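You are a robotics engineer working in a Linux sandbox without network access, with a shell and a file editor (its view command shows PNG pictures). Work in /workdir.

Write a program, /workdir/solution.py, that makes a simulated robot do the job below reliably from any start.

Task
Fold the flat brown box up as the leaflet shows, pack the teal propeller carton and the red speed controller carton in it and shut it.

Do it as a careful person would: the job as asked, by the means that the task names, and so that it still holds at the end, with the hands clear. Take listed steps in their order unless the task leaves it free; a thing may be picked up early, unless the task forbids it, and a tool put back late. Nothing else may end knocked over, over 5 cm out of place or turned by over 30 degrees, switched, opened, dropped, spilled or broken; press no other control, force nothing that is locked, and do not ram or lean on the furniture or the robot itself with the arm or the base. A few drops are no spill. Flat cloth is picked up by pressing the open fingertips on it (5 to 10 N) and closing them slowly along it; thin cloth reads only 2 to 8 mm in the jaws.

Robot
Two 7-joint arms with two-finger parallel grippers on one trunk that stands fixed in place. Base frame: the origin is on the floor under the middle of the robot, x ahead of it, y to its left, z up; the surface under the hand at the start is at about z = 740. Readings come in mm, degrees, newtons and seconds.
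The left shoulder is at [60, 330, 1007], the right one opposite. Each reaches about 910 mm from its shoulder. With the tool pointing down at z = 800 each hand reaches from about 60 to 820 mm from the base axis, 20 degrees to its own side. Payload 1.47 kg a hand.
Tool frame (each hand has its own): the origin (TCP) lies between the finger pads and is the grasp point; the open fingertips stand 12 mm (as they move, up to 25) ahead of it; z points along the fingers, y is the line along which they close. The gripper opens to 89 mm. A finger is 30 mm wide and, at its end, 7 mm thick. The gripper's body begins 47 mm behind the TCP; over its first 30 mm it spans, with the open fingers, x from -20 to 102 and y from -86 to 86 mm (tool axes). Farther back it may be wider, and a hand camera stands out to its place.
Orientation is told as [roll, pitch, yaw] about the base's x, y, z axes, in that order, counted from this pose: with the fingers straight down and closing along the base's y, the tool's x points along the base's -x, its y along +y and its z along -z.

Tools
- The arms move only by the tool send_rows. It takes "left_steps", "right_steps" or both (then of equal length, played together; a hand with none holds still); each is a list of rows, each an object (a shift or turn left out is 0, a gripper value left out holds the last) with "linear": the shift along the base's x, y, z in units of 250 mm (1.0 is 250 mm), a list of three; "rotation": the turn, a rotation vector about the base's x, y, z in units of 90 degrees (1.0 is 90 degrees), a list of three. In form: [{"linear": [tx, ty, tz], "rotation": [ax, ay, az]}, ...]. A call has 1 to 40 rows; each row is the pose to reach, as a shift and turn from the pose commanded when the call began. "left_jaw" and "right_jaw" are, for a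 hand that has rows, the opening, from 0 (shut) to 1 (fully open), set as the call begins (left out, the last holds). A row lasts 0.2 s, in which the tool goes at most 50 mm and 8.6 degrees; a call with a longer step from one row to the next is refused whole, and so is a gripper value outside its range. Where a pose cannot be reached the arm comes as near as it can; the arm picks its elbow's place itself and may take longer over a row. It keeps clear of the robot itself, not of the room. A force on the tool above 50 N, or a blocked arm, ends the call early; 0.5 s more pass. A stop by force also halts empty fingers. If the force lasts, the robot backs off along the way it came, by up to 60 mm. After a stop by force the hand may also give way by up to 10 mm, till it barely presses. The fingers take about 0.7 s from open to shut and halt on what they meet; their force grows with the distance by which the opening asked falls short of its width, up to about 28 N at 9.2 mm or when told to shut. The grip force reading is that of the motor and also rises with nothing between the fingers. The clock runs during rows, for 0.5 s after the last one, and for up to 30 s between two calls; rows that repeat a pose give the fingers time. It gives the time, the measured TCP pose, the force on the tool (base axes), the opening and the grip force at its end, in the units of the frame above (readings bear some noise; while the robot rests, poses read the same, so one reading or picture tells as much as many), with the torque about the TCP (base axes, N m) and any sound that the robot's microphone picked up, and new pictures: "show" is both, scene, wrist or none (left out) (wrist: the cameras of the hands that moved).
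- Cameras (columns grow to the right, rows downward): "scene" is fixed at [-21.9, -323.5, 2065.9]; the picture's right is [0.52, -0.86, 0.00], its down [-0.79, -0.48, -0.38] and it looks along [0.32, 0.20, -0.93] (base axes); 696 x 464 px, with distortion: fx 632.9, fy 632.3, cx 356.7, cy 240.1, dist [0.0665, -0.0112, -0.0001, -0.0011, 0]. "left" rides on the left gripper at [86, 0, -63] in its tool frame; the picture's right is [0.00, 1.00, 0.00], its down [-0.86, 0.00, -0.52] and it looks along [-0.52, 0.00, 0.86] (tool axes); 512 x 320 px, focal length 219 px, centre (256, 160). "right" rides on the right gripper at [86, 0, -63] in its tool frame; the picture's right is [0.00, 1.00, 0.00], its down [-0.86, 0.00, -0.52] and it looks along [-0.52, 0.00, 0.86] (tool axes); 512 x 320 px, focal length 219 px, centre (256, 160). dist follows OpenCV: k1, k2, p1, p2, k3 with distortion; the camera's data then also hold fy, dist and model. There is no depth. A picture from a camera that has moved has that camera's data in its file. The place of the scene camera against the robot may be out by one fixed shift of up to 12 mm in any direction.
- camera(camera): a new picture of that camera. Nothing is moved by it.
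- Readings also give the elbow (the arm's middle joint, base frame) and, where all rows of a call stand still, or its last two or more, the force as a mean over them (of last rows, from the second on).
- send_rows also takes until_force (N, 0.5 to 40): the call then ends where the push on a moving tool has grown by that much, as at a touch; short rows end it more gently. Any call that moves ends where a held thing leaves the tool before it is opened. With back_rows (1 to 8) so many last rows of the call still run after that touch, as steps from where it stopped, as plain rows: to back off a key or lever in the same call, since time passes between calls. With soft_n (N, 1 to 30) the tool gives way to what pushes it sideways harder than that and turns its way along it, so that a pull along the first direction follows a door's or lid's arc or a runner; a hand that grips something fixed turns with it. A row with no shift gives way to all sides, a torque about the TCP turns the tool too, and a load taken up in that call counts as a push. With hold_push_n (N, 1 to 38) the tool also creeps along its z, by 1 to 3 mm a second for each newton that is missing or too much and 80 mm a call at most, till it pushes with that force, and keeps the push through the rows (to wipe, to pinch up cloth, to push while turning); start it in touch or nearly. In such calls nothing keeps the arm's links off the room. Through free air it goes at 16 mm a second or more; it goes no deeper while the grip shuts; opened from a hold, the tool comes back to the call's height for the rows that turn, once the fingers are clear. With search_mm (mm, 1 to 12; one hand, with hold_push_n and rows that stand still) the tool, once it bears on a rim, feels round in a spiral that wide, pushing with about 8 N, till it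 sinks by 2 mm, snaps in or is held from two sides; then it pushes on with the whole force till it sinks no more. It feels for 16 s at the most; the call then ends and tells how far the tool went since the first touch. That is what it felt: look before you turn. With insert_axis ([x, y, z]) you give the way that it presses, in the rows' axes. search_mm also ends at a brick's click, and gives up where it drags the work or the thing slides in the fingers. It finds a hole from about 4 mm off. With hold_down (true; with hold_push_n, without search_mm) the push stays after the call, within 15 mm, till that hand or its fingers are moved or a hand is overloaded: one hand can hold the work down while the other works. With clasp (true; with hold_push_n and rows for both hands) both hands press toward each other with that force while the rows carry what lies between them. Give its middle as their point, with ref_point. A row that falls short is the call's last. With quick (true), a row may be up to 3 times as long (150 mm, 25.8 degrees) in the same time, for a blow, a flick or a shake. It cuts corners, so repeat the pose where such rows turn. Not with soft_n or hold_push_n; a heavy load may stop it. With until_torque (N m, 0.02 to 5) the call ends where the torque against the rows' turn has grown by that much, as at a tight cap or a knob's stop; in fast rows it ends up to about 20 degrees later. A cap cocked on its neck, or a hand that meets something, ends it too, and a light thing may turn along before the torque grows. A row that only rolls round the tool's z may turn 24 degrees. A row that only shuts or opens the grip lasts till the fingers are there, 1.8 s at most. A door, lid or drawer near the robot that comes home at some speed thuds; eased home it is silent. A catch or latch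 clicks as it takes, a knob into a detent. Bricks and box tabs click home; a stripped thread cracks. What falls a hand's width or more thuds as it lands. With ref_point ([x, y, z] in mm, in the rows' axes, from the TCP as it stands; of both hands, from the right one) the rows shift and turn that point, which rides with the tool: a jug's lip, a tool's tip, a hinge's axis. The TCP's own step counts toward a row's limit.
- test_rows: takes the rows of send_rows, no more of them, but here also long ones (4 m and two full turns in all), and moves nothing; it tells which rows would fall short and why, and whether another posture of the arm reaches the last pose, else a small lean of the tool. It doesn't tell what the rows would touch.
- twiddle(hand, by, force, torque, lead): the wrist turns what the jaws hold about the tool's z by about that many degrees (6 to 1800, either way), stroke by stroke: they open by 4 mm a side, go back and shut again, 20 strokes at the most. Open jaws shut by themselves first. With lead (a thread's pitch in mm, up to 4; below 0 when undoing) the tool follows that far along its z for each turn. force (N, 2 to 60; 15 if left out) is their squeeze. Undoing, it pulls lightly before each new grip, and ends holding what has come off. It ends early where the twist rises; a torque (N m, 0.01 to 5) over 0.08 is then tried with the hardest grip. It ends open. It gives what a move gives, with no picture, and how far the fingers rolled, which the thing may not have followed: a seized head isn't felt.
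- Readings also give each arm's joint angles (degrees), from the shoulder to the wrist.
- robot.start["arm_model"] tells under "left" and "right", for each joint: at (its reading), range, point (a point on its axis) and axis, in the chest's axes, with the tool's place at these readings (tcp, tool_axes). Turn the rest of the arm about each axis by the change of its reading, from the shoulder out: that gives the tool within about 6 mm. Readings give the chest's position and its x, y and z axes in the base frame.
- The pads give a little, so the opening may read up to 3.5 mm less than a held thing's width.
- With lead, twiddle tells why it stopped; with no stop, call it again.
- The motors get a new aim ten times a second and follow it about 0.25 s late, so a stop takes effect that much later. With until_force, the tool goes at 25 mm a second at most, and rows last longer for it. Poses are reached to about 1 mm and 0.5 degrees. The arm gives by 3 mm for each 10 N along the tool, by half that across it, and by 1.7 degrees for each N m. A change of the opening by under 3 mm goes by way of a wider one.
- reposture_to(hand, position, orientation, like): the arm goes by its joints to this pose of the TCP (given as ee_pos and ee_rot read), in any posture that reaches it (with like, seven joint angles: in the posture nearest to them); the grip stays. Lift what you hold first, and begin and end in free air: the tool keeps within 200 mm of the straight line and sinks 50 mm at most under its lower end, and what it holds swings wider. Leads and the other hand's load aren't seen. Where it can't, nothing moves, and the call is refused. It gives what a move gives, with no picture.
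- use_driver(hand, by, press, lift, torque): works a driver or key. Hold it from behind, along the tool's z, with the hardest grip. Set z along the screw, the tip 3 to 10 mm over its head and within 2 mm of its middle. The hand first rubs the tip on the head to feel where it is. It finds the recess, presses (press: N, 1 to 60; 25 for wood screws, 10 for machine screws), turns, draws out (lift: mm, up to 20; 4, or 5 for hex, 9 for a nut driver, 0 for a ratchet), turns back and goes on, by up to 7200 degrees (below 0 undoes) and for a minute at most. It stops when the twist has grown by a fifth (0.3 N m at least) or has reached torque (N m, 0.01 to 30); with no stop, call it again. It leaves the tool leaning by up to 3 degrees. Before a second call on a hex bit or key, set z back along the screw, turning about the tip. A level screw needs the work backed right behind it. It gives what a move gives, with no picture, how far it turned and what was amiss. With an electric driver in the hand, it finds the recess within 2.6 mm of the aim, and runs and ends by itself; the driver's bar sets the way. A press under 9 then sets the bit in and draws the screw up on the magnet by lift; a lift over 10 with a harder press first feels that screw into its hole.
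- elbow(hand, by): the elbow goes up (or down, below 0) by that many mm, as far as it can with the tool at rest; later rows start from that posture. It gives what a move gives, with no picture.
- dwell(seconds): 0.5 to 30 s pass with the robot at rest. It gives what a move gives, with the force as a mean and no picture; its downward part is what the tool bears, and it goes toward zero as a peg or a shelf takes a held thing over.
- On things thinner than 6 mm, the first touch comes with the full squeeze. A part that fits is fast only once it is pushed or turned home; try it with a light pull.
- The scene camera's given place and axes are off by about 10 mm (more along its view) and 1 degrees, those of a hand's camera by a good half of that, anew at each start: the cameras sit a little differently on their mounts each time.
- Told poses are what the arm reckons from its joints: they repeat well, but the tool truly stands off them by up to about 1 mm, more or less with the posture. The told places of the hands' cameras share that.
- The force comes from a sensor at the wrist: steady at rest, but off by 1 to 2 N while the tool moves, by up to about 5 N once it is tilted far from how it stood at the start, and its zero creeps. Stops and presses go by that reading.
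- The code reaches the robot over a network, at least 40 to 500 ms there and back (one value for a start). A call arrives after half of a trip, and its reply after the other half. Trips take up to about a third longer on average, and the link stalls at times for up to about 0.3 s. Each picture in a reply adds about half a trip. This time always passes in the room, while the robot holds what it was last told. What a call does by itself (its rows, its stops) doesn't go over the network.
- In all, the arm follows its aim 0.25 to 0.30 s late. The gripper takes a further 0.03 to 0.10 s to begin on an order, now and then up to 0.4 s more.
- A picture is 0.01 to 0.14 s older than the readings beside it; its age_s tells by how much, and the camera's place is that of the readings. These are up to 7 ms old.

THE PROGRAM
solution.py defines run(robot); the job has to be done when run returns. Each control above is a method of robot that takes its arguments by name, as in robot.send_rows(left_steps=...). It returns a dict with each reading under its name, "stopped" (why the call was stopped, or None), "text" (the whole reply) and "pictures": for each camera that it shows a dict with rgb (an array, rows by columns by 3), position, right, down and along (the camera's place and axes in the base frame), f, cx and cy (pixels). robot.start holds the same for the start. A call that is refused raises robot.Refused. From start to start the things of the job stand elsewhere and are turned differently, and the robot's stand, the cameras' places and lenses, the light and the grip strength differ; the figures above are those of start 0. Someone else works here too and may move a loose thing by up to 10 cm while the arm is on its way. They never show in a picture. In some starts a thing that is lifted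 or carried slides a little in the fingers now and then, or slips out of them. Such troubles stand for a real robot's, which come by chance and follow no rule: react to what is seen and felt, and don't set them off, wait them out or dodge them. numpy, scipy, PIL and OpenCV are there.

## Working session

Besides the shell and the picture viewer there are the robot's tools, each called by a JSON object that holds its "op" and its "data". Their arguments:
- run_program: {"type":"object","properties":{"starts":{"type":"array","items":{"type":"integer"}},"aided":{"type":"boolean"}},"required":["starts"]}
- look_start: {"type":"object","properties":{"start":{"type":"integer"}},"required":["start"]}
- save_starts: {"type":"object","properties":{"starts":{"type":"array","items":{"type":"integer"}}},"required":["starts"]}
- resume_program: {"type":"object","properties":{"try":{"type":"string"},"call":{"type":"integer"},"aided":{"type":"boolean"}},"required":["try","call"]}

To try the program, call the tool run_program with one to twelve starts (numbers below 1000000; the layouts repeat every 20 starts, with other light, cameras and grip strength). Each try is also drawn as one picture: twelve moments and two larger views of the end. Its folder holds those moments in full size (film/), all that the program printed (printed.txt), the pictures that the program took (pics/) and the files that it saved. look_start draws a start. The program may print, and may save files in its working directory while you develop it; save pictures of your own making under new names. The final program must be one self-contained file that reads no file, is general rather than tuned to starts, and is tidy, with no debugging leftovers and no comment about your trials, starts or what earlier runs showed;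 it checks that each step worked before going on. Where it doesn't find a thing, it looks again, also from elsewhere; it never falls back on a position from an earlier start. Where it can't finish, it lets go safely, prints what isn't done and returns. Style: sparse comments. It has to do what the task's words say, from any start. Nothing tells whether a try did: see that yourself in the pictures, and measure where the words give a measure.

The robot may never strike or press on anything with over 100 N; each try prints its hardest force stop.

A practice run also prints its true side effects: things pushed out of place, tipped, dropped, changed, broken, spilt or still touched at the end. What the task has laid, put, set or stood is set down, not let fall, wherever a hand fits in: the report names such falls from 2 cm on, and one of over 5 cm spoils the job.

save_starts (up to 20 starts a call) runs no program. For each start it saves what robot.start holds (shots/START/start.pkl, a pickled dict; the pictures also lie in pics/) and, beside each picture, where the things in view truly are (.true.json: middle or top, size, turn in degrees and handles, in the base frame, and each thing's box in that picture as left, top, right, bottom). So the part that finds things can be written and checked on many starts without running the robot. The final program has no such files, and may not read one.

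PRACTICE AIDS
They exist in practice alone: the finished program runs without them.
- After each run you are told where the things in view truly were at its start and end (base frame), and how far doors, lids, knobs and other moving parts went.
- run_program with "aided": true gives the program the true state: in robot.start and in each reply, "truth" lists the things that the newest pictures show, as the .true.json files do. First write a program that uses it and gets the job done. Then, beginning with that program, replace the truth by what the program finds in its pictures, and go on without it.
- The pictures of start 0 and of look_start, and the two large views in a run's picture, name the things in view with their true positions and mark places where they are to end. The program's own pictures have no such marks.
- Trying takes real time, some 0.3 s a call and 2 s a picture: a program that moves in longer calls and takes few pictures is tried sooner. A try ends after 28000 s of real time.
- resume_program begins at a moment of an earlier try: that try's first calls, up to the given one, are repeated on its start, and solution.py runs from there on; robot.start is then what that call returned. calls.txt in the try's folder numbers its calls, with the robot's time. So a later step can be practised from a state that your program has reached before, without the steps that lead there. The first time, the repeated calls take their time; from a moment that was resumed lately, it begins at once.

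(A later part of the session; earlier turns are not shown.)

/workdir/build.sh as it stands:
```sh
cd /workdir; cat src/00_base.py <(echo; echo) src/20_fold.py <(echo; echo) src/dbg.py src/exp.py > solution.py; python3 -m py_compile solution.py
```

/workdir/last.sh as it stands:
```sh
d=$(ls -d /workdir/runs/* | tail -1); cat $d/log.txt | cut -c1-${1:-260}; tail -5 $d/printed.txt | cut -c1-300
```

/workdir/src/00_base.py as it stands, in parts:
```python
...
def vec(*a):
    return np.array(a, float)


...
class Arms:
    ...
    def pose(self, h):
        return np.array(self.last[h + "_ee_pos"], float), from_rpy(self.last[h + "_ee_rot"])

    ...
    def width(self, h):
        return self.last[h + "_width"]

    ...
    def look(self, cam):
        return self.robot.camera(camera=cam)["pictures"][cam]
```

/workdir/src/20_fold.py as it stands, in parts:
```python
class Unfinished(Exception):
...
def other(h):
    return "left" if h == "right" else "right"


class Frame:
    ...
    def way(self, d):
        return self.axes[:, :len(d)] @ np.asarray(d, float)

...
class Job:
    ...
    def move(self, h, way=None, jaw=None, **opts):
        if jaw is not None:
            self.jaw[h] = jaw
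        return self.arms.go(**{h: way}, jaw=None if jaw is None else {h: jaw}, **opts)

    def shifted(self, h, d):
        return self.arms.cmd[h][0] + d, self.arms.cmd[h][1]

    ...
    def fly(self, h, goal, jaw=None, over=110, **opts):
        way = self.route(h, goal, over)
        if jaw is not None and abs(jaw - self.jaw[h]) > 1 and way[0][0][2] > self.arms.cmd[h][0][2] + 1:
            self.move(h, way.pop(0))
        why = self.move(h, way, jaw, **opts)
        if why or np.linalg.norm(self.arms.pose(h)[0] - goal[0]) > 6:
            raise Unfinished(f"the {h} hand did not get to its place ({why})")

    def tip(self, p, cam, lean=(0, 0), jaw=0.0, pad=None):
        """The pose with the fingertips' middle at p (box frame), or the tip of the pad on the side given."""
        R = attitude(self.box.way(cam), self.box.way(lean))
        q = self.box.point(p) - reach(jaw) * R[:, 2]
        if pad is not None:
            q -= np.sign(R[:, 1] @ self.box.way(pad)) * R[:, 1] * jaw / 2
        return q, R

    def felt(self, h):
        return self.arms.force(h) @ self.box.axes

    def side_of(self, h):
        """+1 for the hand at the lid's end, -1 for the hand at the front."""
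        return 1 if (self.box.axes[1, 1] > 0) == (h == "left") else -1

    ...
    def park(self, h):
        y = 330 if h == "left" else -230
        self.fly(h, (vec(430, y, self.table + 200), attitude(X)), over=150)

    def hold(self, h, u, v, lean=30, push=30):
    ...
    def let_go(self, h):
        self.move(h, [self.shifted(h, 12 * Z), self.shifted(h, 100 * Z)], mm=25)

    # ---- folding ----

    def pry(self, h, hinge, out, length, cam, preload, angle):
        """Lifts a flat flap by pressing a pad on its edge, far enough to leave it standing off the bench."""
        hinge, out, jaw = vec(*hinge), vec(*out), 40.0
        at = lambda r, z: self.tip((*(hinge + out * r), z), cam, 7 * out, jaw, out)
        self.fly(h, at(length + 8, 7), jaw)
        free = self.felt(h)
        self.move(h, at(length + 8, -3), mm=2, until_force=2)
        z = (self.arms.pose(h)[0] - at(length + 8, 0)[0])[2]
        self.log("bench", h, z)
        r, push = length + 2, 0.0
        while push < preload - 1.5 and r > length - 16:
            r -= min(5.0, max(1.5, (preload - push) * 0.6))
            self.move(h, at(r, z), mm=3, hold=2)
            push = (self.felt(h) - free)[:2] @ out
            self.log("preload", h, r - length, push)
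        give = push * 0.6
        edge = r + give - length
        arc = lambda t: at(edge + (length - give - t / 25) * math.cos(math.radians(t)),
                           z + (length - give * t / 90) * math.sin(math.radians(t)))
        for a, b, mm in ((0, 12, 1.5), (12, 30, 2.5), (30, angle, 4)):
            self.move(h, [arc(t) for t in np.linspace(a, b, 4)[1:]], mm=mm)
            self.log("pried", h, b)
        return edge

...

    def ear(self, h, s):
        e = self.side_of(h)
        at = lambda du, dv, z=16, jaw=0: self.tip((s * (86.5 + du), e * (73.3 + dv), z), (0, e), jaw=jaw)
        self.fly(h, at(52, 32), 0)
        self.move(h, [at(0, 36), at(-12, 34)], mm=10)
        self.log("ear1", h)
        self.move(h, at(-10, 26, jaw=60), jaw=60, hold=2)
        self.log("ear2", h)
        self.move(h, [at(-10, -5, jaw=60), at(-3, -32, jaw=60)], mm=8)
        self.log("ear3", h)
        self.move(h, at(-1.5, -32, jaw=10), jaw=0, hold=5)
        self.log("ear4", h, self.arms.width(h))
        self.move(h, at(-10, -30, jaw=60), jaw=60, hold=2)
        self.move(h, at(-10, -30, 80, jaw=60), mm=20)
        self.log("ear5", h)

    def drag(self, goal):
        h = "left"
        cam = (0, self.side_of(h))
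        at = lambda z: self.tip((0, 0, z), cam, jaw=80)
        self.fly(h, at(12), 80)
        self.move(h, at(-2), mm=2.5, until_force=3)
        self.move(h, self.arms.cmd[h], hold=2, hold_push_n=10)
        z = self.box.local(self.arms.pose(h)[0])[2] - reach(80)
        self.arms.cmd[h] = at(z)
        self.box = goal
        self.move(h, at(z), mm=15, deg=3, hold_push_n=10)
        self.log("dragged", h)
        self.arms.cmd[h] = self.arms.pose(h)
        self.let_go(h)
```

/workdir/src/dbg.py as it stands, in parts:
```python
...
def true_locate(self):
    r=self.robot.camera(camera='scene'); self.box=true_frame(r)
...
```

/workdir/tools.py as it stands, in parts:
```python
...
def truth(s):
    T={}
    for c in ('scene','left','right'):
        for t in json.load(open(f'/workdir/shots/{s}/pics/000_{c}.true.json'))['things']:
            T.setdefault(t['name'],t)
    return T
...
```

{"op": "resume_program", "data": {"try": "015_start13", "call": 8, "aided": true}}

```text
start 13: the program ran to its end; ended at 82 s after 26 calls; force stops 0; side effects: spares box is still touched; picture: runs/016_start13/film.png
truly, at the start (base frame, mm): flat brown box middle [502.0, 211.0, 741.0], turned 170.0 degrees; teal propeller carton middle [611.0, -291.0, 750.0], turned -89.0 degrees; flat brown box inside top [502.0, 209.0, 743.0], turned 170.0 degrees; red speed controller carton middle [605.0, -165.0, 750.0], turned 109.0 degrees; flat brown box right side middle [392.0, 230.0, 741.0], turned to 0.0 degrees (shut 90.0, open 0.0); flat brown box right back ear middle [375.0, 130.0, 741.0], turned to 0.0 degrees (shut 90.0, open 0.0); flat brown box back wall middle [484.0, 111.0, 741.0], turned to -0.0 degrees (shut 90.0, open 0.0); flat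 brown box right front ear middle [410.0, 331.0, 741.0], turned to -0.0 degrees (shut 90.0, open 0.0); flat brown box lid flap middle [452.0, -74.0, 741.0], turned to 0.0 degrees (shut 90.0, open 0.0); flat brown box front wall middle [519.0, 310.0, 741.0], turned to -0.0 degrees (shut 90.0, open 0.0); flat brown box wall top middle [524.0, 338.0, 741.0], turned to -0.0 degrees (shut 90.0, open 0.0); flat brown box right lid wing middle [368.0, 30.0, 741.0], turned to 0.0 degrees (shut 90.0, open 0.0); flat brown box inner wall middle [529.0, 365.0, 741.0], turned to 0.0 degrees (shut 90.0, open 0.0); flat brown box lid middle [468.0, 16.0, 741.0], turned to 0.0 degrees (shut 90.0, open 0.0); flat brown box left side middle [611.0, 191.0, 741.0], turned to 0.0 degrees (shut 90.0, open 0.0); flat brown box left back ear middle [594.0, 92.0, 741.0], turned to 0.0 degrees (shut 90.0, open 0.0)
truly, at the end (base frame, mm): flat brown box middle [509.0, 218.0, 741.0], turned 170.0 degrees; teal propeller carton middle [611.0, -291.0, 750.0], turned -89.0 degrees; flat brown box inside top [509.0, 217.0, 743.0], turned 170.0 degrees; red speed controller carton middle [605.0, -165.0, 750.0], turned 109.0 degrees; flat brown box back wall middle [492.0, 119.0, 741.0], turned to 0.1 degrees (shut 90.0, open 0.0); flat brown box left side middle [619.0, 199.0, 742.0], turned to 1.4 degrees (shut 90.0, open 0.0); flat brown box left front ear middle [637.0, 300.0, 742.0], turned to -0.0 degrees (shut 90.0, open 0.0); flat brown box right side middle [400.0, 238.0, 741.0], turned to 0.1 degrees (shut 90.0, open 0.0); flat brown box front wall middle [527.0, 318.0, 742.0], turned to 0.0 degrees (shut 90.0, open 0.0); flat brown box left back ear middle [601.0, 100.0, 742.0],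 turned to 0.2 degrees (shut 90.0, open 0.0); flat brown box right back ear middle [383.0, 138.0, 742.0], turned to 0.2 degrees (shut 90.0, open 0.0); flat brown box wall top middle [532.0, 345.0, 742.0], turned to -0.0 degrees (shut 90.0, open 0.0); flat brown box right front ear middle [418.0, 338.0, 742.0], turned to -0.0 degrees (shut 90.0, open 0.0); flat brown box inner wall middle [537.0, 373.0, 742.0], turned to -0.0 degrees (shut 90.0, open 0.0); flat brown box lid middle [475.0, 24.0, 742.0], turned to -0.1 degrees (shut 90.0, open 0.0); flat brown box left lid wing middle [574.0, 3.0, 742.0], turned to -0.0 degrees (shut 90.0, open 0.0)
truly, parts that move: flat brown box right side turns from 90 (shut) to 0 (open) degrees: 0 at the start, 0 to 8.7 on the way, 0.1 at the end; flat brown box right back ear turns from 90 (shut) to 0 (open) degrees: 0 at the start, 0 to 0.2 on the way, 0.2 at the end; flat brown box back wall turns from 90 (shut) to 0 (open) degrees: -0 at the start, -0 to 0.1 on the way, 0.1 at the end; flat brown box right front ear turns from 90 (shut) to 0 (open) degrees: -0 at the start, -0 to -0 on the way, -0 at the end; flat brown box lid flap turns from 90 (shut) to 0 (open) degrees: 0 at the start, 0 to 0 on the way, 0 at the end; flat brown box front wall turns from 90 (shut) to 0 (open) degrees: -0 at the start, -0 to 0.1 on the way, 0 at the end; flat brown box wall top turns from 90 (shut) to 0 (open) degrees: -0 at the start, -0 to -0 on the way, -0 at the end; flat brown box right lid wing turns from 90 (shut) to 0 (open) degrees: 0 at the start, 0 to 0 on the way, 0 at the end
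```

```bash
cd /workdir; bash last.sh
```

```text
30s bench l 0.7 stopped [-124.4 -10.3 3.0] F [0.2 -0.0 0.2]  [0.0 0.0] 0 
32s preload l -3.0 2.9  [-115.0 -10.1 3.0] F [-2.9 0.1 1.1]  [0.0 0.0] 0 
34s preload l -6.7 7.0  [-114.0 -10.4 2.8] F [-7.0 -1.1 3.7]  [0.0 0.0] 0 
36s preload l -8.2 9.0  [-113.2 -10.7 2.7] F [-9.0 -0.9 4.9]  [0.8 -1.2] 0 
38s pried l 12  [-111.8 -11.4 9.9] F [-7.9 -2.2 -1.3] sR=9 [1.8 -1.3] 0 
40s pried l 30  [-101.2 -10.0 27.0] F [0.2 -0.1 0.1]  [1.8 -1.3] 0 
42s pried l 50  [-90.6 -9.6 38.6] F [-0.0 -0.1 -0.1]  [1.8 -1.3] 0 
45s under l  [-127.9 -29.7 17.6] F [0.7 -0.6 1.1]  [0.0 0.0] 0 
50s swept l  [-33.7 -30.3 26.1] F [0.3 0.0 0.4]  [0.0 0.0] 0 
54s back l  [-79.7 -29.6 46.1] F [0.4 -0.2 0.7]  [0.0 0.0] 0 
58s bench l 0.8 stopped [123.8 -10.2 3.2] F [0.2 0.2 0.1]  [-0.2 -1.0] 0 
60s preload l -3.0 3.1  [115.0 -10.2 3.5] F [3.6 -0.0 -0.4]  [-0.2 -1.0] 0 
62s preload l -6.5 7.8  [114.0 -10.4 5.3] F [8.2 -0.5 -0.8] sL=3 [-0.2 -1.0] 0 
65s pried l 12  [112.4 -10.7 14.6] F [8.9 -0.3 -2.1] sL=14 [-0.2 -1.0] 0 
67s pried l 30  [102.5 -10.3 26.9] F [0.2 -0.0 -0.1] sL=1 [-0.2 -1.0] 0 
70s pried l 50  [92.6 -10.9 37.8] F [0.2 -0.1 -0.3] sL=1 [-0.2 -1.0] 0 
73s under l  [125.5 -30.5 24.8] F [0.4 -0.3 -0.7] sL=1 [0.0 0.0] 0  left hand out of reach, approached as far as the arm can: row 6 (row 6: the arm is stretched; short by 12.0 mm and 7.0 degrees)
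78s swept l  [32.6 -31.0 36.3] F [0.0 0.1 0.0] sL=1 [0.0 0.0] 0 
81s back l  [77.9 -30.6 55.6] F [0.4 0.1 0.1] sL=1 [0.0 0.0] 0 
```

```bash
cd /workdir; python3 -c "
from tools import *
for s in range(20):
    T=truth(s); f=lambda n:(T[n]['centre'][:2],T[n]['yaw']) if n in T else None
    print(s,f('flat brown box'),f('teal propeller carton'),f('red speed controller carton'))
"
```

```text
0 ([351.0, 137.0], 180.0) ([636.0, -337.0], -108.0) ([369.0, -232.0], 106.0)
1 ([425.0, 166.0], -159.0) ([442.0, -257.0], 1.0) ([346.0, -147.0], 86.0)
2 ([416.0, 276.0], 169.0) ([351.0, -167.0], -170.0) ([511.0, -147.0], 169.0)
3 ([540.0, 258.0], 156.0) ([591.0, -155.0], 140.0) ([476.0, -171.0], 8.0)
4 ([411.0, 163.0], 7.0) ([511.0, -212.0], -48.0) ([391.0, -289.0], 107.0)
5 ([624.0, 290.0], -179.0) ([616.0, -267.0], -167.0) ([628.0, -143.0], -115.0)
6 ([604.0, 266.0], -6.0) ([478.0, -115.0], -86.0) ([740.0, -172.0], 77.0)
7 ([454.0, 142.0], -152.0) ([604.0, -225.0], -118.0) ([378.0, -196.0], 174.0)
8 ([485.0, 188.0], -176.0) ([389.0, -320.0], -37.0) ([493.0, -232.0], 114.0)
9 ([470.0, 155.0], -150.0) ([441.0, -232.0], -133.0) ([688.0, -273.0], 168.0)
10 ([530.0, 288.0], -13.0) ([407.0, -48.0], -139.0) ([522.0, -82.0], 107.0)
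11 ([393.0, 163.0], -169.0) ([435.0, -232.0], 38.0) ([320.0, -158.0], -29.0)
12 ([377.0, 202.0], -167.0) ([399.0, -204.0], -85.0) ([548.0, -177.0], 171.0)
13 ([502.0, 211.0], 170.0) ([611.0, -291.0], -89.0) ([605.0, -165.0], 109.0)
14 ([394.0, 178.0], 24.0) ([321.0, -86.0], -62.0) ([534.0, -105.0], -101.0)
15 ([523.0, 57.0], 23.0) ([356.0, -222.0], -46.0) ([522.0, -285.0], 29.0)
16 ([517.0, 286.0], 177.0) ([502.0, -101.0], -83.0) ([603.0, -194.0], 69.0)
17 ([429.0, 166.0], -21.0) ([385.0, -173.0], 111.0) ([611.0, -179.0], -9.0)
18 ([496.0, 218.0], -176.0) ([549.0, -312.0], 115.0) ([614.0, -200.0], -22.0)
19 ([484.0, 307.0], 167.0) ([492.0, -142.0], 159.0) ([667.0, -182.0], 97.0)
```

```bash
cd /workdir; python3 - <<'E'
s=open('src/20_fold.py').read()
a=s.index("    def pry(self"); b=s.index("    def ear(")
s=s[:a]+'''    def pry(self, h, hinge, out, length, cam, preload, angle, crease=4.0):
        """Lifts a flat flap by pressing a pad on its edge, far enough to leave it standing off the bench."""
        hinge, out, jaw = vec(*hinge), vec(*out), 40.0
        at = lambda r, z: self.tip((*(hinge + out * r), z), cam, 7 * out, jaw, out)
        self.fly(h, at(length + 8, 7), jaw)
        free = self.felt(h)
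        self.move(h, at(length + 8, -3), mm=2, until_force=2)
        z = (self.arms.pose(h)[0] - at(length + 8, 0)[0])[2]
        self.log("bench", h, z)
        r, push = length + 2, 0.0
        while push < preload - 2 and r > length - 24:
            r -= min(9.0, (preload - push) * 0.7)
            self.move(h, at(r, z - 0.3), mm=4, hold=1)
            push = (self.felt(h) - free)[:2] @ out
            self.log("preload", h, r - length, push)
        edge = r + push * 0.6 - length

        def arc(deg):
            c, s = math.cos(math.radians(deg)), math.sin(math.radians(deg))
            t = crease * min(1, deg / 10)
            return at(edge + length * c - 0.6 * (push * c + t * s), z + length * s - 0.3 * (push * s - t * c))

        for a, b, mm in ((0, 15, 2), (15, angle, 4)):
            self.move(h, [arc(t) for t in np.linspace(a, b, 4)[1:]], mm=mm)
            self.log("pried", h, b)
        self.move(h, [arc(angle * 0.7), at(length + 8, length * math.sin(math.radians(angle * 0.45)))], mm=8)
        self.log("left", h)
        return edge

    def sweep(self, h, hinge, out, length, cam, start, to, under=12):
        """Carries the edge of a flap that stands off the bench on a pad, then pushes it over with the fingertip."""
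        hinge, out, jaw = vec(*hinge), vec(*out), 40.0
        at = lambda r, z: self.tip((*(hinge + out * r), z), cam, 7 * out, jaw, out)

        def on(deg):
            c, s = math.cos(math.radians(deg)), math.sin(math.radians(deg))
            if deg <= 90:
                return at(length * c + 1.5 * s - np.interp(deg, (30, 90), (7, 3)), max(4, 1.5 + length * s - under))
            return at((length - under) * c + 1.5 * s - 2, 1.5 + (length - under) * s - 1.5 * c)

        low = max(4, length * math.sin(math.radians(start)) - under)
        self.move(h, [at(length + 8, low), on(start)], mm=8)
        self.log("under", h)
        degs = list(np.arange(start + 12, to, 12)) + [to]
        self.move(h, [on(d) for d in degs], mm=9, hold=1)
        self.log("swept", h)
        self.move(h, [on(d) for d in degs[::-1] if d >= 90] + [at(28, length - under), at(28, length + 25)], mm=14)
        self.log("back", h)

    def side(self, h, s):
        v = -10 * self.side_of(other(h))
        cam = (0, self.side_of(h))
        off = self.pry(h, (s * 86.5, v), (s, 0), 49.5, cam, 14, 50)
        true_locate(self)
        self.sweep(h, (s * 86.5, 3 * v), (s, 0), 49.5, cam, 22, 148)

'''+s[b:]
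a=s.index("    def drag(")
s=s[:a]+'''    def drag(self, goal):
        h = "left"
        cam = (0, self.side_of(h))
        at = lambda z: self.tip((0, 0, z), cam)
        self.fly(h, at(12), 0)
        self.move(h, at(-2), mm=2.5, until_force=3)
        self.move(h, self.arms.cmd[h], hold=2, hold_push_n=8)
        self.arms.cmd[h] = self.arms.pose(h)
        d = vec(*goal, self.table) - self.box.origin
        self.box.origin += d
        self.move(h, self.shifted(h, d), mm=15, hold_push_n=8)
        self.log("dragged", h)
        self.arms.cmd[h] = self.arms.pose(h)
        self.let_go(h)
'''
open('src/20_fold.py','w').write(s)
E
cat > src/exp.py <<'E'
@quiet
def run(robot):
    j=Job(robot); j.table=740.; true_locate(j)
    j.park('right')
    j.drag((440,170)); j.park('left'); true_locate(j)
    j.hold('right',0,16); true_locate(j)
    j.side('left',-1)
    j.side('left',1)
    true_locate(j)
    j.ear('left',-1)
    j.ear('left',1)
    robot.camera(camera='scene')
E
bash build.sh
```

```text
(no output)
```

{"op": "run_program", "data": {"starts": [8], "aided": true}}

```text
start 8: the program ran to its end; ended at 27 s after 10 calls; force stops 0; side effects: none; picture: runs/017_start8/film.png
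truly, at the start (base frame, mm): flat brown box middle [485.0, 188.0, 741.0], turned -176.0 degrees; teal propeller carton middle [389.0, -320.0, 750.0], turned -37.0 degrees; flat brown box inside top [485.0, 186.0, 743.0], turned -176.0 degrees; red speed controller carton middle [493.0, -232.0, 750.0], turned 114.0 degrees; flat brown box right side middle [374.0, 181.0, 741.0], turned to 0.0 degrees (shut 90.0, open 0.0); flat brown box lid flap middle [504.0, -100.0, 741.0], turned to 0.0 degrees (shut 90.0, open 0.0); flat brown box back wall middle [492.0, 87.0, 741.0], turned to -0.0 degrees (shut 90.0, open 0.0); flat brown box right back ear middle [381.0, 80.0, 741.0], turned to 0.0 degrees (shut 90.0, open 0.0); flat brown box front wall middle [479.0, 289.0, 741.0], turned to -0.0 degrees (shut 90.0, open 0.0); flat brown box right front ear middle [368.0, 283.0, 741.0], turned to -0.0 degrees (shut 90.0, open 0.0); flat brown box right lid wing middle [398.0, -19.0, 741.0], turned to 0.0 degrees (shut 90.0, open 0.0); flat brown box wall top middle [477.0, 317.0, 741.0], turned to -0.0 degrees (shut 90.0, open 0.0); flat brown box left side middle [596.0, 195.0, 741.0], turned to 0.0 degrees (shut 90.0, open 0.0); flat brown box lid middle [498.0, -9.0, 741.0], turned to 0.0 degrees (shut 90.0, open 0.0); flat brown box left back ear middle [602.0, 95.0, 741.0], turned to 0.0 degrees (shut 90.0, open 0.0); flat brown box inner wall middle [475.0, 344.0, 741.0], turned to 0.0 degrees (shut 90.0, open 0.0)
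truly, at the end (base frame, mm): flat brown box middle [462.0, 176.0, 741.0], turned -175.0 degrees; teal propeller carton middle [389.0, -320.0, 750.0], turned -37.0 degrees; flat brown box inside top [462.0, 175.0, 743.0], turned -175.0 degrees; red speed controller carton middle [493.0, -232.0, 750.0], turned 114.0 degrees; flat brown box inner wall middle [447.0, 332.0, 742.0], turned to 0.0 degrees (shut 90.0, open 0.0); flat brown box wall top middle [450.0, 305.0, 742.0], turned to 0.0 degrees (shut 90.0, open 0.0); flat brown box front wall middle [452.0, 277.0, 742.0], turned to 0.1 degrees (shut 90.0, open 0.0); flat brown box right front ear middle [342.0, 268.0, 742.0], turned to 0.0 degrees (shut 90.0, open 0.0); flat brown box lid flap middle [488.0, -111.0, 741.0], turned to 0.0 degrees (shut 90.0, open 0.0); flat brown box left front ear middle [563.0, 289.0, 742.0], turned to 0.1 degrees (shut 90.0, open 0.0); flat brown box right side middle [351.0, 166.0, 742.0], turned to 0.1 degrees (shut 90.0, open 0.0); flat brown box left side middle [572.0, 187.0, 742.0], turned to 0.1 degrees (shut 90.0, open 0.0); flat brown box right lid wing middle [380.0, -33.0, 742.0], turned to 0.0 degrees (shut 90.0, open 0.0); flat brown box lid middle [480.0, -20.0, 742.0], turned to -0.0 degrees (shut 90.0, open 0.0); flat brown box back wall middle [471.0, 75.0, 742.0], turned to 0.0 degrees (shut 90.0, open 0.0); flat brown box left lid wing middle [580.0, -14.0, 742.0], turned to 0.0 degrees (shut 90.0, open 0.0)
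truly, parts that move: flat brown box right side turns from 90 (shut) to 0 (open) degrees: 0 at the start, 0 to 0.1 on the way, 0.1 at the end; flat brown box lid flap turns from 90 (shut) to 0 (open) degrees: 0 at the start, 0 to 0 on the way, 0 at the end; flat brown box back wall turns from 90 (shut) to 0 (open) degrees: -0 at the start, -0 to -0 on the way, 0 at the end; flat brown box right back ear turns from 90 (shut) to 0 (open) degrees: 0 at the start, 0 to 0.2 on the way, 0.2 at the end; flat brown box front wall turns from 90 (shut) to 0 (open) degrees: -0 at the start, -0 to 0.1 on the way, 0.1 at the end; flat brown box right front ear turns from 90 (shut) to 0 (open) degrees: -0 at the start, -0 to -0 on the way, 0 at the end; flat brown box right lid wing turns from 90 (shut) to 0 (open) degrees: 0 at the start, 0 to 0 on the way, 0 at the end; flat brown box wall top turns from 90 (shut) to 0 (open) degrees: -0 at the start, -0 to -0 on the way, 0 at the end
```

```bash
cd /workdir; bash last.sh
```

```text
22s dragged l  [4.5 0.3 2.7] F [2.4 -1.8 7.3]  [23.4 -4.4] 1 
Traceback (most recent call last):
  File "solution.py", line 347, in g
    try: f(robot)
         ~^^^^^^^
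  File "solution.py", line 356, in run
    j.drag((440,170)); j.park('left'); true_locate(j)
                       ~~~~~~^^^^^^^^
  File "solution.py", line 216, in park
    self.fly(h, (vec(430, y, self.table + 200), attitude(X)), over=150)
    ~~~~~~~~^^^^^^^^^^^^^^^^^^^^^^^^^^^^^^^^^^^^^^^^^^^^^^^^^^^^^^^^^^^
  File "solution.py", line 194, in fly
    raise Unfinished(f"the {h} hand did not get to its place ({why})")
<run_path>.Unfinished: the left hand did not get to its place (None)
```

```bash
cd /workdir; cat runs/017_start8/calls.txt; python3 - <<'E'
s=open('src/20_fold.py').read()
s=s.replace('''            raise Unfinished(f"the {h} hand did not get to its place ({why})")''','''            self.log("fly", h, self.arms.last["text"][:900], self.arms.last[h + "_joint angles"])
            raise Unfinished(f"the {h} hand did not get to its place ({why})")''')
open('src/20_fold.py','w').write(s)
E
```

```text
1 0.1 s camera
2 5.2 s send_rows
3 6.9 s send_rows
4 12.5 s send_rows
5 16.9 s send_rows
6 18.8 s send_rows
7 20.2 s send_rows
8 21.7 s send_rows
9 23.4 s send_rows
10 26.9 s send_rows
```

View /workdir/runs/017_start8/film.png

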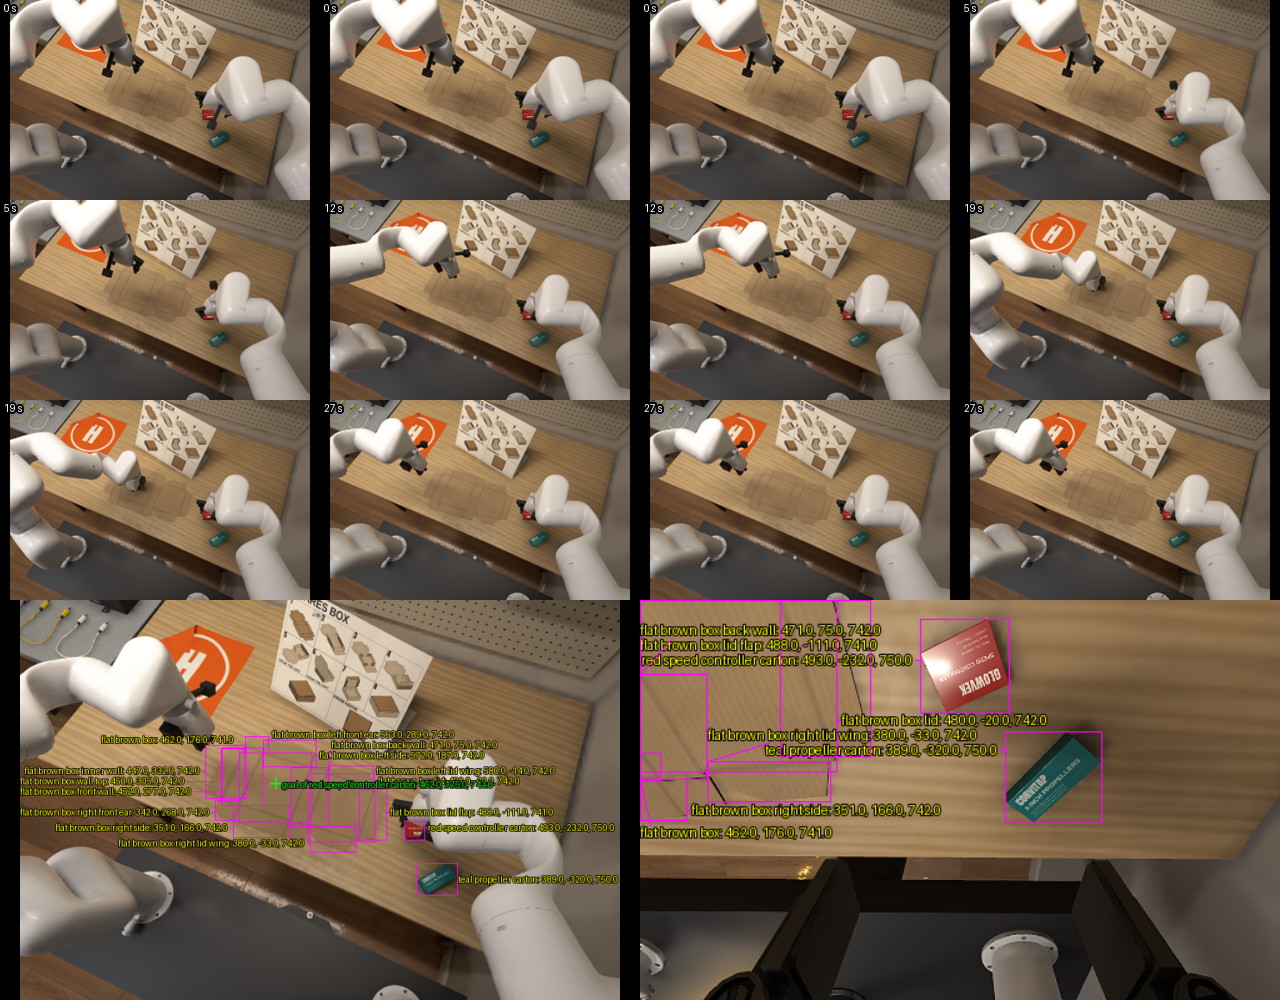

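```bash
cd /workdir; python3 - <<'E'
s=open('src/20_fold.py').read()
a=s.index("    def drag(")
s=s[:a]+'''    def shove(self, h, edge, along, distance):
        """Pushes the flat blank by its edge with both open fingertips."""
        edge, along = vec(*edge), vec(*along)
        at = lambda d, z: self.tip((*(edge + along * (d - 15.5)), z), along if self.box.way(along) @ (1, 1, 0) > 0 else -along, jaw=80)
        self.fly(h, at(-10, 7), 80)
        self.move(h, at(-10, -3), mm=2, until_force=2)
        z = (self.arms.pose(h)[0] - at(-10, 0)[0])[2] + 0.8
        self.move(h, [at(-10, z), at(distance, z)], mm=12, hold=1)
        self.log("shoved", h)
        self.move(h, [at(distance - 8, z), at(distance - 8, 60)], mm=20)
'''
a=s.index("        why = self.move(h, way, jaw, **opts)"); b=s.index("    def tip(")
s=s[:a]+'''        why = self.move(h, way, jaw, **opts)
        if not why and np.linalg.norm(self.arms.pose(h)[0] - goal[0]) > 1.5:
            self.arms.cmd[h] = self.arms.pose(h)
            why = self.move(h, goal)
        if why or np.linalg.norm(self.arms.pose(h)[0] - goal[0]) > 6:
            self.log("fly", h, self.arms.last["text"][:900], self.arms.last[h + "_joint angles"])
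            raise Unfinished(f"the {h} hand did not get to its place ({why})")

'''+s[b:]
s=s.replace('''        self.move(h, [self.shifted(h, 12 * Z), self.shifted(h, 100 * Z)], mm=25)
''','''        self.move(h, [self.shifted(h, 15 * Z), self.shifted(h, 100 * Z)], mm=25)
        self.arms.cmd[h] = self.arms.pose(h)
''')
open('src/20_fold.py','w').write(s)
E
cat > src/exp.py <<'E'
@quiet
def run(robot):
    j=Job(robot); j.table=740.; true_locate(j)
    j.park('right')
    j.shove('left',(136,60),(-1,0),45); j.park('left'); true_locate(j)
    j.hold('right',0,16); true_locate(j)
    j.side('left',-1)
    j.side('left',1)
    true_locate(j)
    j.ear('left',-1)
    j.ear('left',1)
    robot.camera(camera='scene')
E
bash build.sh
```

```text
(no output)
```

{"op": "run_program", "data": {"starts": [8], "aided": true}}

```text
start 8: the program ran to its end; ended at 117 s after 57 calls; force stops 0; side effects: spares box is still touched; picture: runs/018_start8/film.png
truly, at the start (base frame, mm): flat brown box middle [485.0, 188.0, 741.0], turned -176.0 degrees; teal propeller carton middle [389.0, -320.0, 750.0], turned -37.0 degrees; flat brown box inside top [485.0, 186.0, 743.0], turned -176.0 degrees; red speed controller carton middle [493.0, -232.0, 750.0], turned 114.0 degrees; flat brown box right side middle [374.0, 181.0, 741.0], turned to 0.0 degrees (shut 90.0, open 0.0); flat brown box lid flap middle [504.0, -100.0, 741.0], turned to 0.0 degrees (shut 90.0, open 0.0); flat brown box back wall middle [492.0, 87.0, 741.0], turned to -0.0 degrees (shut 90.0, open 0.0); flat brown box right back ear middle [381.0, 80.0, 741.0], turned to 0.0 degrees (shut 90.0, open 0.0); flat brown box front wall middle [479.0, 289.0, 741.0], turned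 to -0.0 degrees (shut 90.0, open 0.0); flat brown box right front ear middle [368.0, 283.0, 741.0], turned to -0.0 degrees (shut 90.0, open 0.0); flat brown box right lid wing middle [398.0, -19.0, 741.0], turned to 0.0 degrees (shut 90.0, open 0.0); flat brown box wall top middle [477.0, 317.0, 741.0], turned to -0.0 degrees (shut 90.0, open 0.0); flat brown box left side middle [596.0, 195.0, 741.0], turned to 0.0 degrees (shut 90.0, open 0.0); flat brown box lid middle [498.0, -9.0, 741.0], turned to 0.0 degrees (shut 90.0, open 0.0); flat brown box left back ear middle [602.0, 95.0, 741.0], turned to 0.0 degrees (shut 90.0, open 0.0); flat brown box inner wall middle [475.0, 344.0, 741.0], turned to 0.0 degrees (shut 90.0, open 0.0)
truly, at the end (base frame, mm): flat brown box middle [446.0, 191.0, 741.0], turned -175.0 degrees; flat brown box inside top [446.0, 189.0, 743.0], turned -175.0 degrees; red speed controller carton middle [493.0, -232.0, 750.0], turned 114.0 degrees; flat brown box left front ear middle [508.0, 269.0, 775.0], turned to 92.4 degrees (shut 90.0, open 0.0); flat brown box back wall middle [455.0, 90.0, 742.0], turned to 0.3 degrees (shut 90.0, open 0.0); flat brown box left side middle [541.0, 200.0, 764.0], turned to 67.3 degrees (shut 90.0, open 0.0); flat brown box right side middle [350.0, 182.0, 764.0], turned to 65.9 degrees (shut 90.0, open 0.0); flat brown box left back ear middle [551.0, 99.0, 764.0], turned to -0.9 degrees (shut 90.0, open 0.0); flat brown box right back ear middle [358.0, 82.0, 764.0], turned to -1.0 degrees (shut 90.0, open 0.0); flat brown box right front ear middle [370.0, 256.0, 776.0], turned to 92.6 degrees (shut 90.0, open 0.0); flat brown box front wall middle [437.0, 292.0, 742.0], turned to 0.1 degrees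 (shut 90.0, open 0.0); flat brown box wall top middle [434.0, 320.0, 742.0], turned to -0.0 degrees (shut 90.0, open 0.0); flat brown box inner wall middle [432.0, 347.0, 742.0], turned to -0.0 degrees (shut 90.0, open 0.0); flat brown box lid middle [463.0, -5.0, 742.0], turned to -0.3 degrees (shut 90.0, open 0.0); flat brown box left lid wing middle [564.0, 1.0, 742.0], turned to 0.0 degrees (shut 90.0, open 0.0); flat brown box right lid wing middle [363.0, -18.0, 742.0], turned to 0.0 degrees (shut 90.0, open 0.0)
truly, parts that move: flat brown box right side turns from 90 (shut) to 0 (open) degrees: 0 at the start, 0 to 140.9 on the way, 65.9 at the end; flat brown box lid flap turns from 90 (shut) to 0 (open) degrees: 0 at the start, 0 to 0 on the way, 0 at the end; flat brown box back wall turns from 90 (shut) to 0 (open) degrees: -0 at the start, -0 to 0.3 on the way, 0.3 at the end; flat brown box right back ear turns from 90 (shut) to 0 (open) degrees: 0 at the start, -11.8 to 0.2 on the way, -1 at the end; flat brown box front wall turns from 90 (shut) to 0 (open) degrees: -0 at the start, -0 to 0.2 on the way, 0.1 at the end; flat brown box right front ear turns from 90 (shut) to 0 (open) degrees: -0 at the start, -11.8 to 172 on the way, 92.6 at the end; flat brown box right lid wing turns from 90 (shut) to 0 (open) degrees: 0 at the start, 0 to 0 on the way, 0 at the end; flat brown box wall top turns from 90 (shut) to 0 (open) degrees: -0 at the start, -0 to -0 on the way, -0 at the end
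```

```bash
cd /workdir; bash last.sh
```

```text
19s shoved l  [106.6 60.6 1.0] F [0.0 -0.1 0.2]  [-45.3 2.8] 1 
29s touch r stopped [0.6 16.1 5.1] F [-0.6 -0.2 0.4]  [1.0 0.1] 0 
31s press r  [0.4 16.7 3.7] F [-2.3 -2.3 12.5]  [1.0 0.1] 0 
32s hold r  [3.3 13.9 3.5] F [-8.7 9.2 29.6]  [3.3 -2.7] 0 
39s bench l 0.9 stopped [-124.8 -10.0 3.3] F [0.0 -0.3 0.2]  [1.1 -0.9] 0 
40s preload l -7.0 7.6  [-113.0 -9.4 2.9] F [-7.4 0.2 7.1]  [1.1 -0.9] 0 
42s preload l -11.5 11.7  [-110.9 -10.1 2.9] F [-11.6 -0.5 9.0]  [2.1 -0.8] 0 
43s preload l -13.1 13.0  [-109.9 -10.5 2.7] F [-12.9 -0.6 10.1]  [3.2 -1.7] 0 
45s pried l 15  [-107.5 -11.9 12.2] F [-8.6 -1.6 -1.6] sR=11 [5.2 -2.6] 0 
48s pried l 50  [-92.4 -12.2 37.8] F [-10.1 -2.8 4.6] sR=46 [6.2 -2.5] 0 
50s left l  [-124.7 -10.0 21.5] F [0.0 -0.1 0.0] sR=19 [6.2 -2.5] 0 
52s under l  [-110.2 -30.6 9.4] F [-7.9 1.8 2.1] sR=20 [0.1 -1.0] -1 
56s swept l  [-36.1 -30.1 27.6] F [-5.9 -1.5 9.6] sR=141 efR=-12 ebR=-12 [0.1 -1.0] -1 
60s back l  [-94.3 -29.9 76.5] F [-0.2 -0.2 0.1] sR=74 efR=-1 ebR=-1 [0.1 -1.0] -1 
66s bench l 0.5 stopped [124.1 -10.1 2.9] F [-0.3 -0.2 0.1] sR=74 efR=-1 ebR=-1 [0.1 -1.0] -1 
67s preload l -7.0 8.9  [114.9 -9.7 5.0] F [8.7 0.1 -0.2] sL=3 sR=74 efR=-1 ebR=-1 [0.1 -1.0] -1 
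68s preload l -10.6 10.9  [112.9 -11.0 5.6] F [10.7 -0.6 0.3] sL=4 sR=73 efR=-1 ebR=-1 [-1.8 -2.2] 0 
70s preload l -12.8 12.8  [112.1 -11.3 7.0] F [12.6 -0.6 -0.2] sL=5 sR=73 efR=-1 ebR=-1 [-1.8 -2.2] 0 
72s pried l 15  [108.7 -11.4 19.3] F [11.5 -0.9 0.2] sL=20 sR=73 efR=-1 ebR=-1 [-2.8 -2.3] 0 
74s pried l 50  [92.2 -11.6 42.2] F [6.9 -1.5 3.0] sL=54 sR=73 efR=-1 ebR=-1 [-2.8 -2.3] 0 
76s left l  [124.1 -10.0 21.2] F [-0.2 -0.4 0.3] sL=24 sR=73 efR=-1 ebR=-1 [-2.8 -2.3] 0 
79s under l  [109.5 -30.3 13.0] F [4.8 -0.4 1.3] sL=28 sR=73 efR=-1 ebR=-1 [0.0 0.0] 0 
83s swept l  [38.8 -30.7 30.1] F [4.1 -2.5 6.3] sL=137 sR=73 efL=-5 efR=-1 ebL=-5 ebR=-1 [0.0 0.0] 0 
87s back l  [95.0 -30.4 76.0] F [0.0 -0.4 0.4] sL=72 sR=73 efR=-1 ebR=-1 [0.0 0.0] 0 
93s ear1 l  [-74.4 -107.2 15.4] F [-1.5 -0.8 0.0] sL=72 sR=91 efR=45 ebR=-1 [0.0 0.0] 0 
95s ear2 l  [-76.6 -99.7 15.4] F [-0.1 -0.9 0.6] sL=72 sR=88 efR=78 ebR=-1 [0.0 0.0] 0 
97s ear3 l  [-83.2 -41.1 14.9] F [-0.2 -0.9 0.3] sL=72 sR=74 efR=145 ebR=-1 [0.0 0.0] 0 
99s ear4 l 9.8  [-83.0 -41.3 15.3] F [3.7 0.5 0.6] sL=72 sR=89 efR=172 ebR=-1 [0.1 -1.0] 0 
102s ear5 l  [-76.7 -43.7 80.0] F [-0.2 -0.3 0.4] sL=72 sR=66 efR=93 ebR=-1 [0.1 -1.0] 0 
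108s ear1 l  [75.3 -107.7 15.5] F [1.0 -1.4 1.1] sL=90 sR=66 efL=47 efR=93 ebR=-1 [0.1 -1.0] 0 
109s ear2 l  [76.5 -99.5 15.2] F [0.2 -0.9 0.6] sL=86 sR=66 efL=80 efR=93 ebR=-1 [0.1 -1.0] 0 
112s ear3 l  [83.3 -40.9 15.0] F [-1.0 -0.1 0.8] sL=72 sR=66 efL=143 efR=93 ebR=-1 [0.1 -1.0] 0 
114s ear4 l 9.8  [84.3 -41.3 15.7] F [-2.1 -1.1 0.5] sL=89 sR=66 efL=172 efR=93 ebR=-1 [0.1 -1.0] 0 
116s ear5 l  [76.7 -43.2 79.8] F [-0.2 -0.4 0.4] sL=67 sR=66 efL=93 efR=93 ebR=-1 [0.1 -1.0] 0 
```

```bash
cd /workdir; python3 - <<'E'
s=open('src/20_fold.py').read()
a=s.index('''        self.move(h, at(-10, -30, jaw=60), jaw=60, hold=2)'''); b=s.index("    def shove(")
s=s[:a]+'''        self.move(h, at(-3, -32, jaw=18), jaw=18, hold=1)
        self.move(h, at(-3, -32, 80, jaw=18), mm=15)
        self.log("ear5", h)

    def front(self, h):
        out, cam = (0, -1), (1, 0)
        self.pry(h, (0, -76.5), out, 101.5, cam, 8, 42, crease=2.3)
        true_locate(self)
        self.sweep(h, (0, -76.5), out, 101.5, cam, 18, 90)
        true_locate(self)

    def roll(self, h):
        jaw = 48
        at = lambda v, z, lean, jaw=jaw: self.tip((0, v, z), (1, 0), (0, -lean), jaw, (0, 1))
        self.fly(h, at(-170, 55, 20), jaw, over=130)
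        for v, z, lean in ((-150, 55, 20), (-125, 72, 20), (-100, 82, 20), (-84, 86, 20), (-70, 86, 20), (-55, 80, 20), (-42, 68, 20), (-34, 54, 15), (-32, 40, 10), (-34, 25, 5)):
            self.move(h, at(v, z, lean), mm=7, hold=1)
            self.log("roll", h, v, z)
        self.arms.look("scene")
        self.move(h, self.tip((0, -73.3, 16), (1, 0), jaw=12), jaw=0, mm=10, hold=5)
        self.log("pinch", h, self.arms.width(h))
        self.move(h, jaw=25, hold=2)
        self.log("open", h)
        self.move(h, self.shifted(h, 80 * Z), mm=15)
        self.log("up", h)

'''+s[b:]
s=s.replace("[on(d) for d in degs[::-1] if d >= 90] + [at(28, length - under), at(28, length + 25)]","[on(d) for d in degs[::-1] if d >= 90] + [on(max(to - 85, 40)), at(length * 0.8, length + 25)]")
open('src/20_fold.py','w').write(s)
E
cat > src/exp.py <<'E'
@quiet
def run(robot):
    j=Job(robot); j.table=740.; true_locate(j)
    j.let_go('right'); j.park('right'); j.hold('left',0,-16); true_locate(j)
    j.ear('right',-1)
    j.ear('right',1)
    j.let_go('left'); j.park('left'); true_locate(j); j.hold('right',0,40); true_locate(j)
    j.front('left')
    j.roll('left')
    robot.camera(camera='scene')
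E
bash build.sh; tail -3 runs/018_start8/calls.txt
```

```text
55 114.9 s send_rows
56 116.5 s send_rows
57 116.7 s camera
```

{"op": "resume_program", "data": {"try": "018_start8", "call": 57, "aided": true}}

```text
start 8: the program ran to its end; ended at 231 s after 61 calls; force stops 0; side effects: spares box is still touched; picture: runs/019_start8/film.png
truly, at the start (base frame, mm): flat brown box middle [485.0, 188.0, 741.0], turned -176.0 degrees; teal propeller carton middle [389.0, -320.0, 750.0], turned -37.0 degrees; flat brown box inside top [485.0, 186.0, 743.0], turned -176.0 degrees; red speed controller carton middle [493.0, -232.0, 750.0], turned 114.0 degrees; flat brown box right side middle [374.0, 181.0, 741.0], turned to 0.0 degrees (shut 90.0, open 0.0); flat brown box lid flap middle [504.0, -100.0, 741.0], turned to 0.0 degrees (shut 90.0, open 0.0); flat brown box back wall middle [492.0, 87.0, 741.0], turned to -0.0 degrees (shut 90.0, open 0.0); flat brown box right back ear middle [381.0, 80.0, 741.0], turned to 0.0 degrees (shut 90.0, open 0.0); flat brown box front wall middle [479.0, 289.0, 741.0], turned to -0.0 degrees (shut 90.0, open 0.0); flat brown box right front ear middle [368.0, 283.0, 741.0], turned to -0.0 degrees (shut 90.0, open 0.0); flat brown box right lid wing middle [398.0, -19.0, 741.0], turned to 0.0 degrees (shut 90.0, open 0.0); flat brown box wall top middle [477.0, 317.0, 741.0], turned to -0.0 degrees (shut 90.0, open 0.0); flat brown box left side middle [596.0, 195.0, 741.0], turned to 0.0 degrees (shut 90.0, open 0.0); flat brown box lid middle [498.0, -9.0, 741.0], turned to 0.0 degrees (shut 90.0, open 0.0); flat brown box left back ear middle [602.0, 95.0, 741.0], turned to 0.0 degrees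 (shut 90.0, open 0.0); flat brown box inner wall middle [475.0, 344.0, 741.0], turned to 0.0 degrees (shut 90.0, open 0.0)
truly, at the end (base frame, mm): flat brown box middle [448.0, 194.0, 741.0], turned -174.0 degrees; flat brown box inside top [448.0, 192.0, 743.0], turned -174.0 degrees; red speed controller carton middle [493.0, -232.0, 750.0], turned 114.0 degrees; flat brown box back wall middle [458.0, 93.0, 742.0], turned to 0.4 degrees (shut 90.0, open 0.0); flat brown box right back ear middle [388.0, 117.0, 773.0], turned to 95.9 degrees (shut 90.0, open 0.0); flat brown box left back ear middle [522.0, 129.0, 773.0], turned to 93.2 degrees (shut 90.0, open 0.0); flat brown box right side middle [355.0, 185.0, 765.0], turned to 73.8 degrees (shut 90.0, open 0.0); flat brown box right front ear middle [376.0, 259.0, 773.0], turned to 92.4 degrees (shut 90.0, open 0.0); flat brown box left side middle [541.0, 203.0, 765.0], turned to 72.5 degrees (shut 90.0, open 0.0); flat brown box left front ear middle [506.0, 272.0, 774.0], turned to 92.1 degrees (shut 90.0, open 0.0); flat brown box front wall middle [438.0, 295.0, 743.0], turned to 2.6 degrees (shut 90.0, open 0.0); flat brown box wall top middle [435.0, 322.0, 744.0], turned to -1.5 degrees (shut 90.0, open 0.0); flat brown box inner wall middle [432.0, 350.0, 744.0], turned to -1.3 degrees (shut 90.0, open 0.0); flat brown box lid middle [467.0, -3.0, 742.0], turned to -0.4 degrees (shut 90.0, open 0.0); flat brown box right lid wing middle [367.0, -16.0, 742.0], turned to 0.0 degrees (shut 90.0, open 0.0); flat brown box left lid wing middle [568.0, 4.0, 742.0], turned to 0.0 degrees (shut 90.0, open 0.0)
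truly, parts that move: flat brown box right side turns from 90 (shut) to 0 (open) degrees: 0 at the start, 0 to 140.9 on the way, 73.8 at the end; flat brown box lid flap turns from 90 (shut) to 0 (open) degrees: 0 at the start, 0 to 0 on the way, 0 at the end; flat brown box back wall turns from 90 (shut) to 0 (open) degrees: -0 at the start, -0 to 0.4 on the way, 0.4 at the end; flat brown box right back ear turns from 90 (shut) to 0 (open) degrees: 0 at the start, -11.8 to 172.1 on the way, 95.9 at the end; flat brown box front wall turns from 90 (shut) to 0 (open) degrees: -0 at the start, -0 to 7.3 on the way, 2.6 at the end; flat brown box right front ear turns from 90 (shut) to 0 (open) degrees: -0 at the start, -11.8 to 172 on the way, 92.4 at the end; flat brown box right lid wing turns from 90 (shut) to 0 (open) degrees: 0 at the start, 0 to 0 on the way, 0 at the end; flat brown box wall top turns from 90 (shut) to 0 (open) degrees: -0 at the start, -1.6 to 8.7 on the way, -1.5 at the end
```

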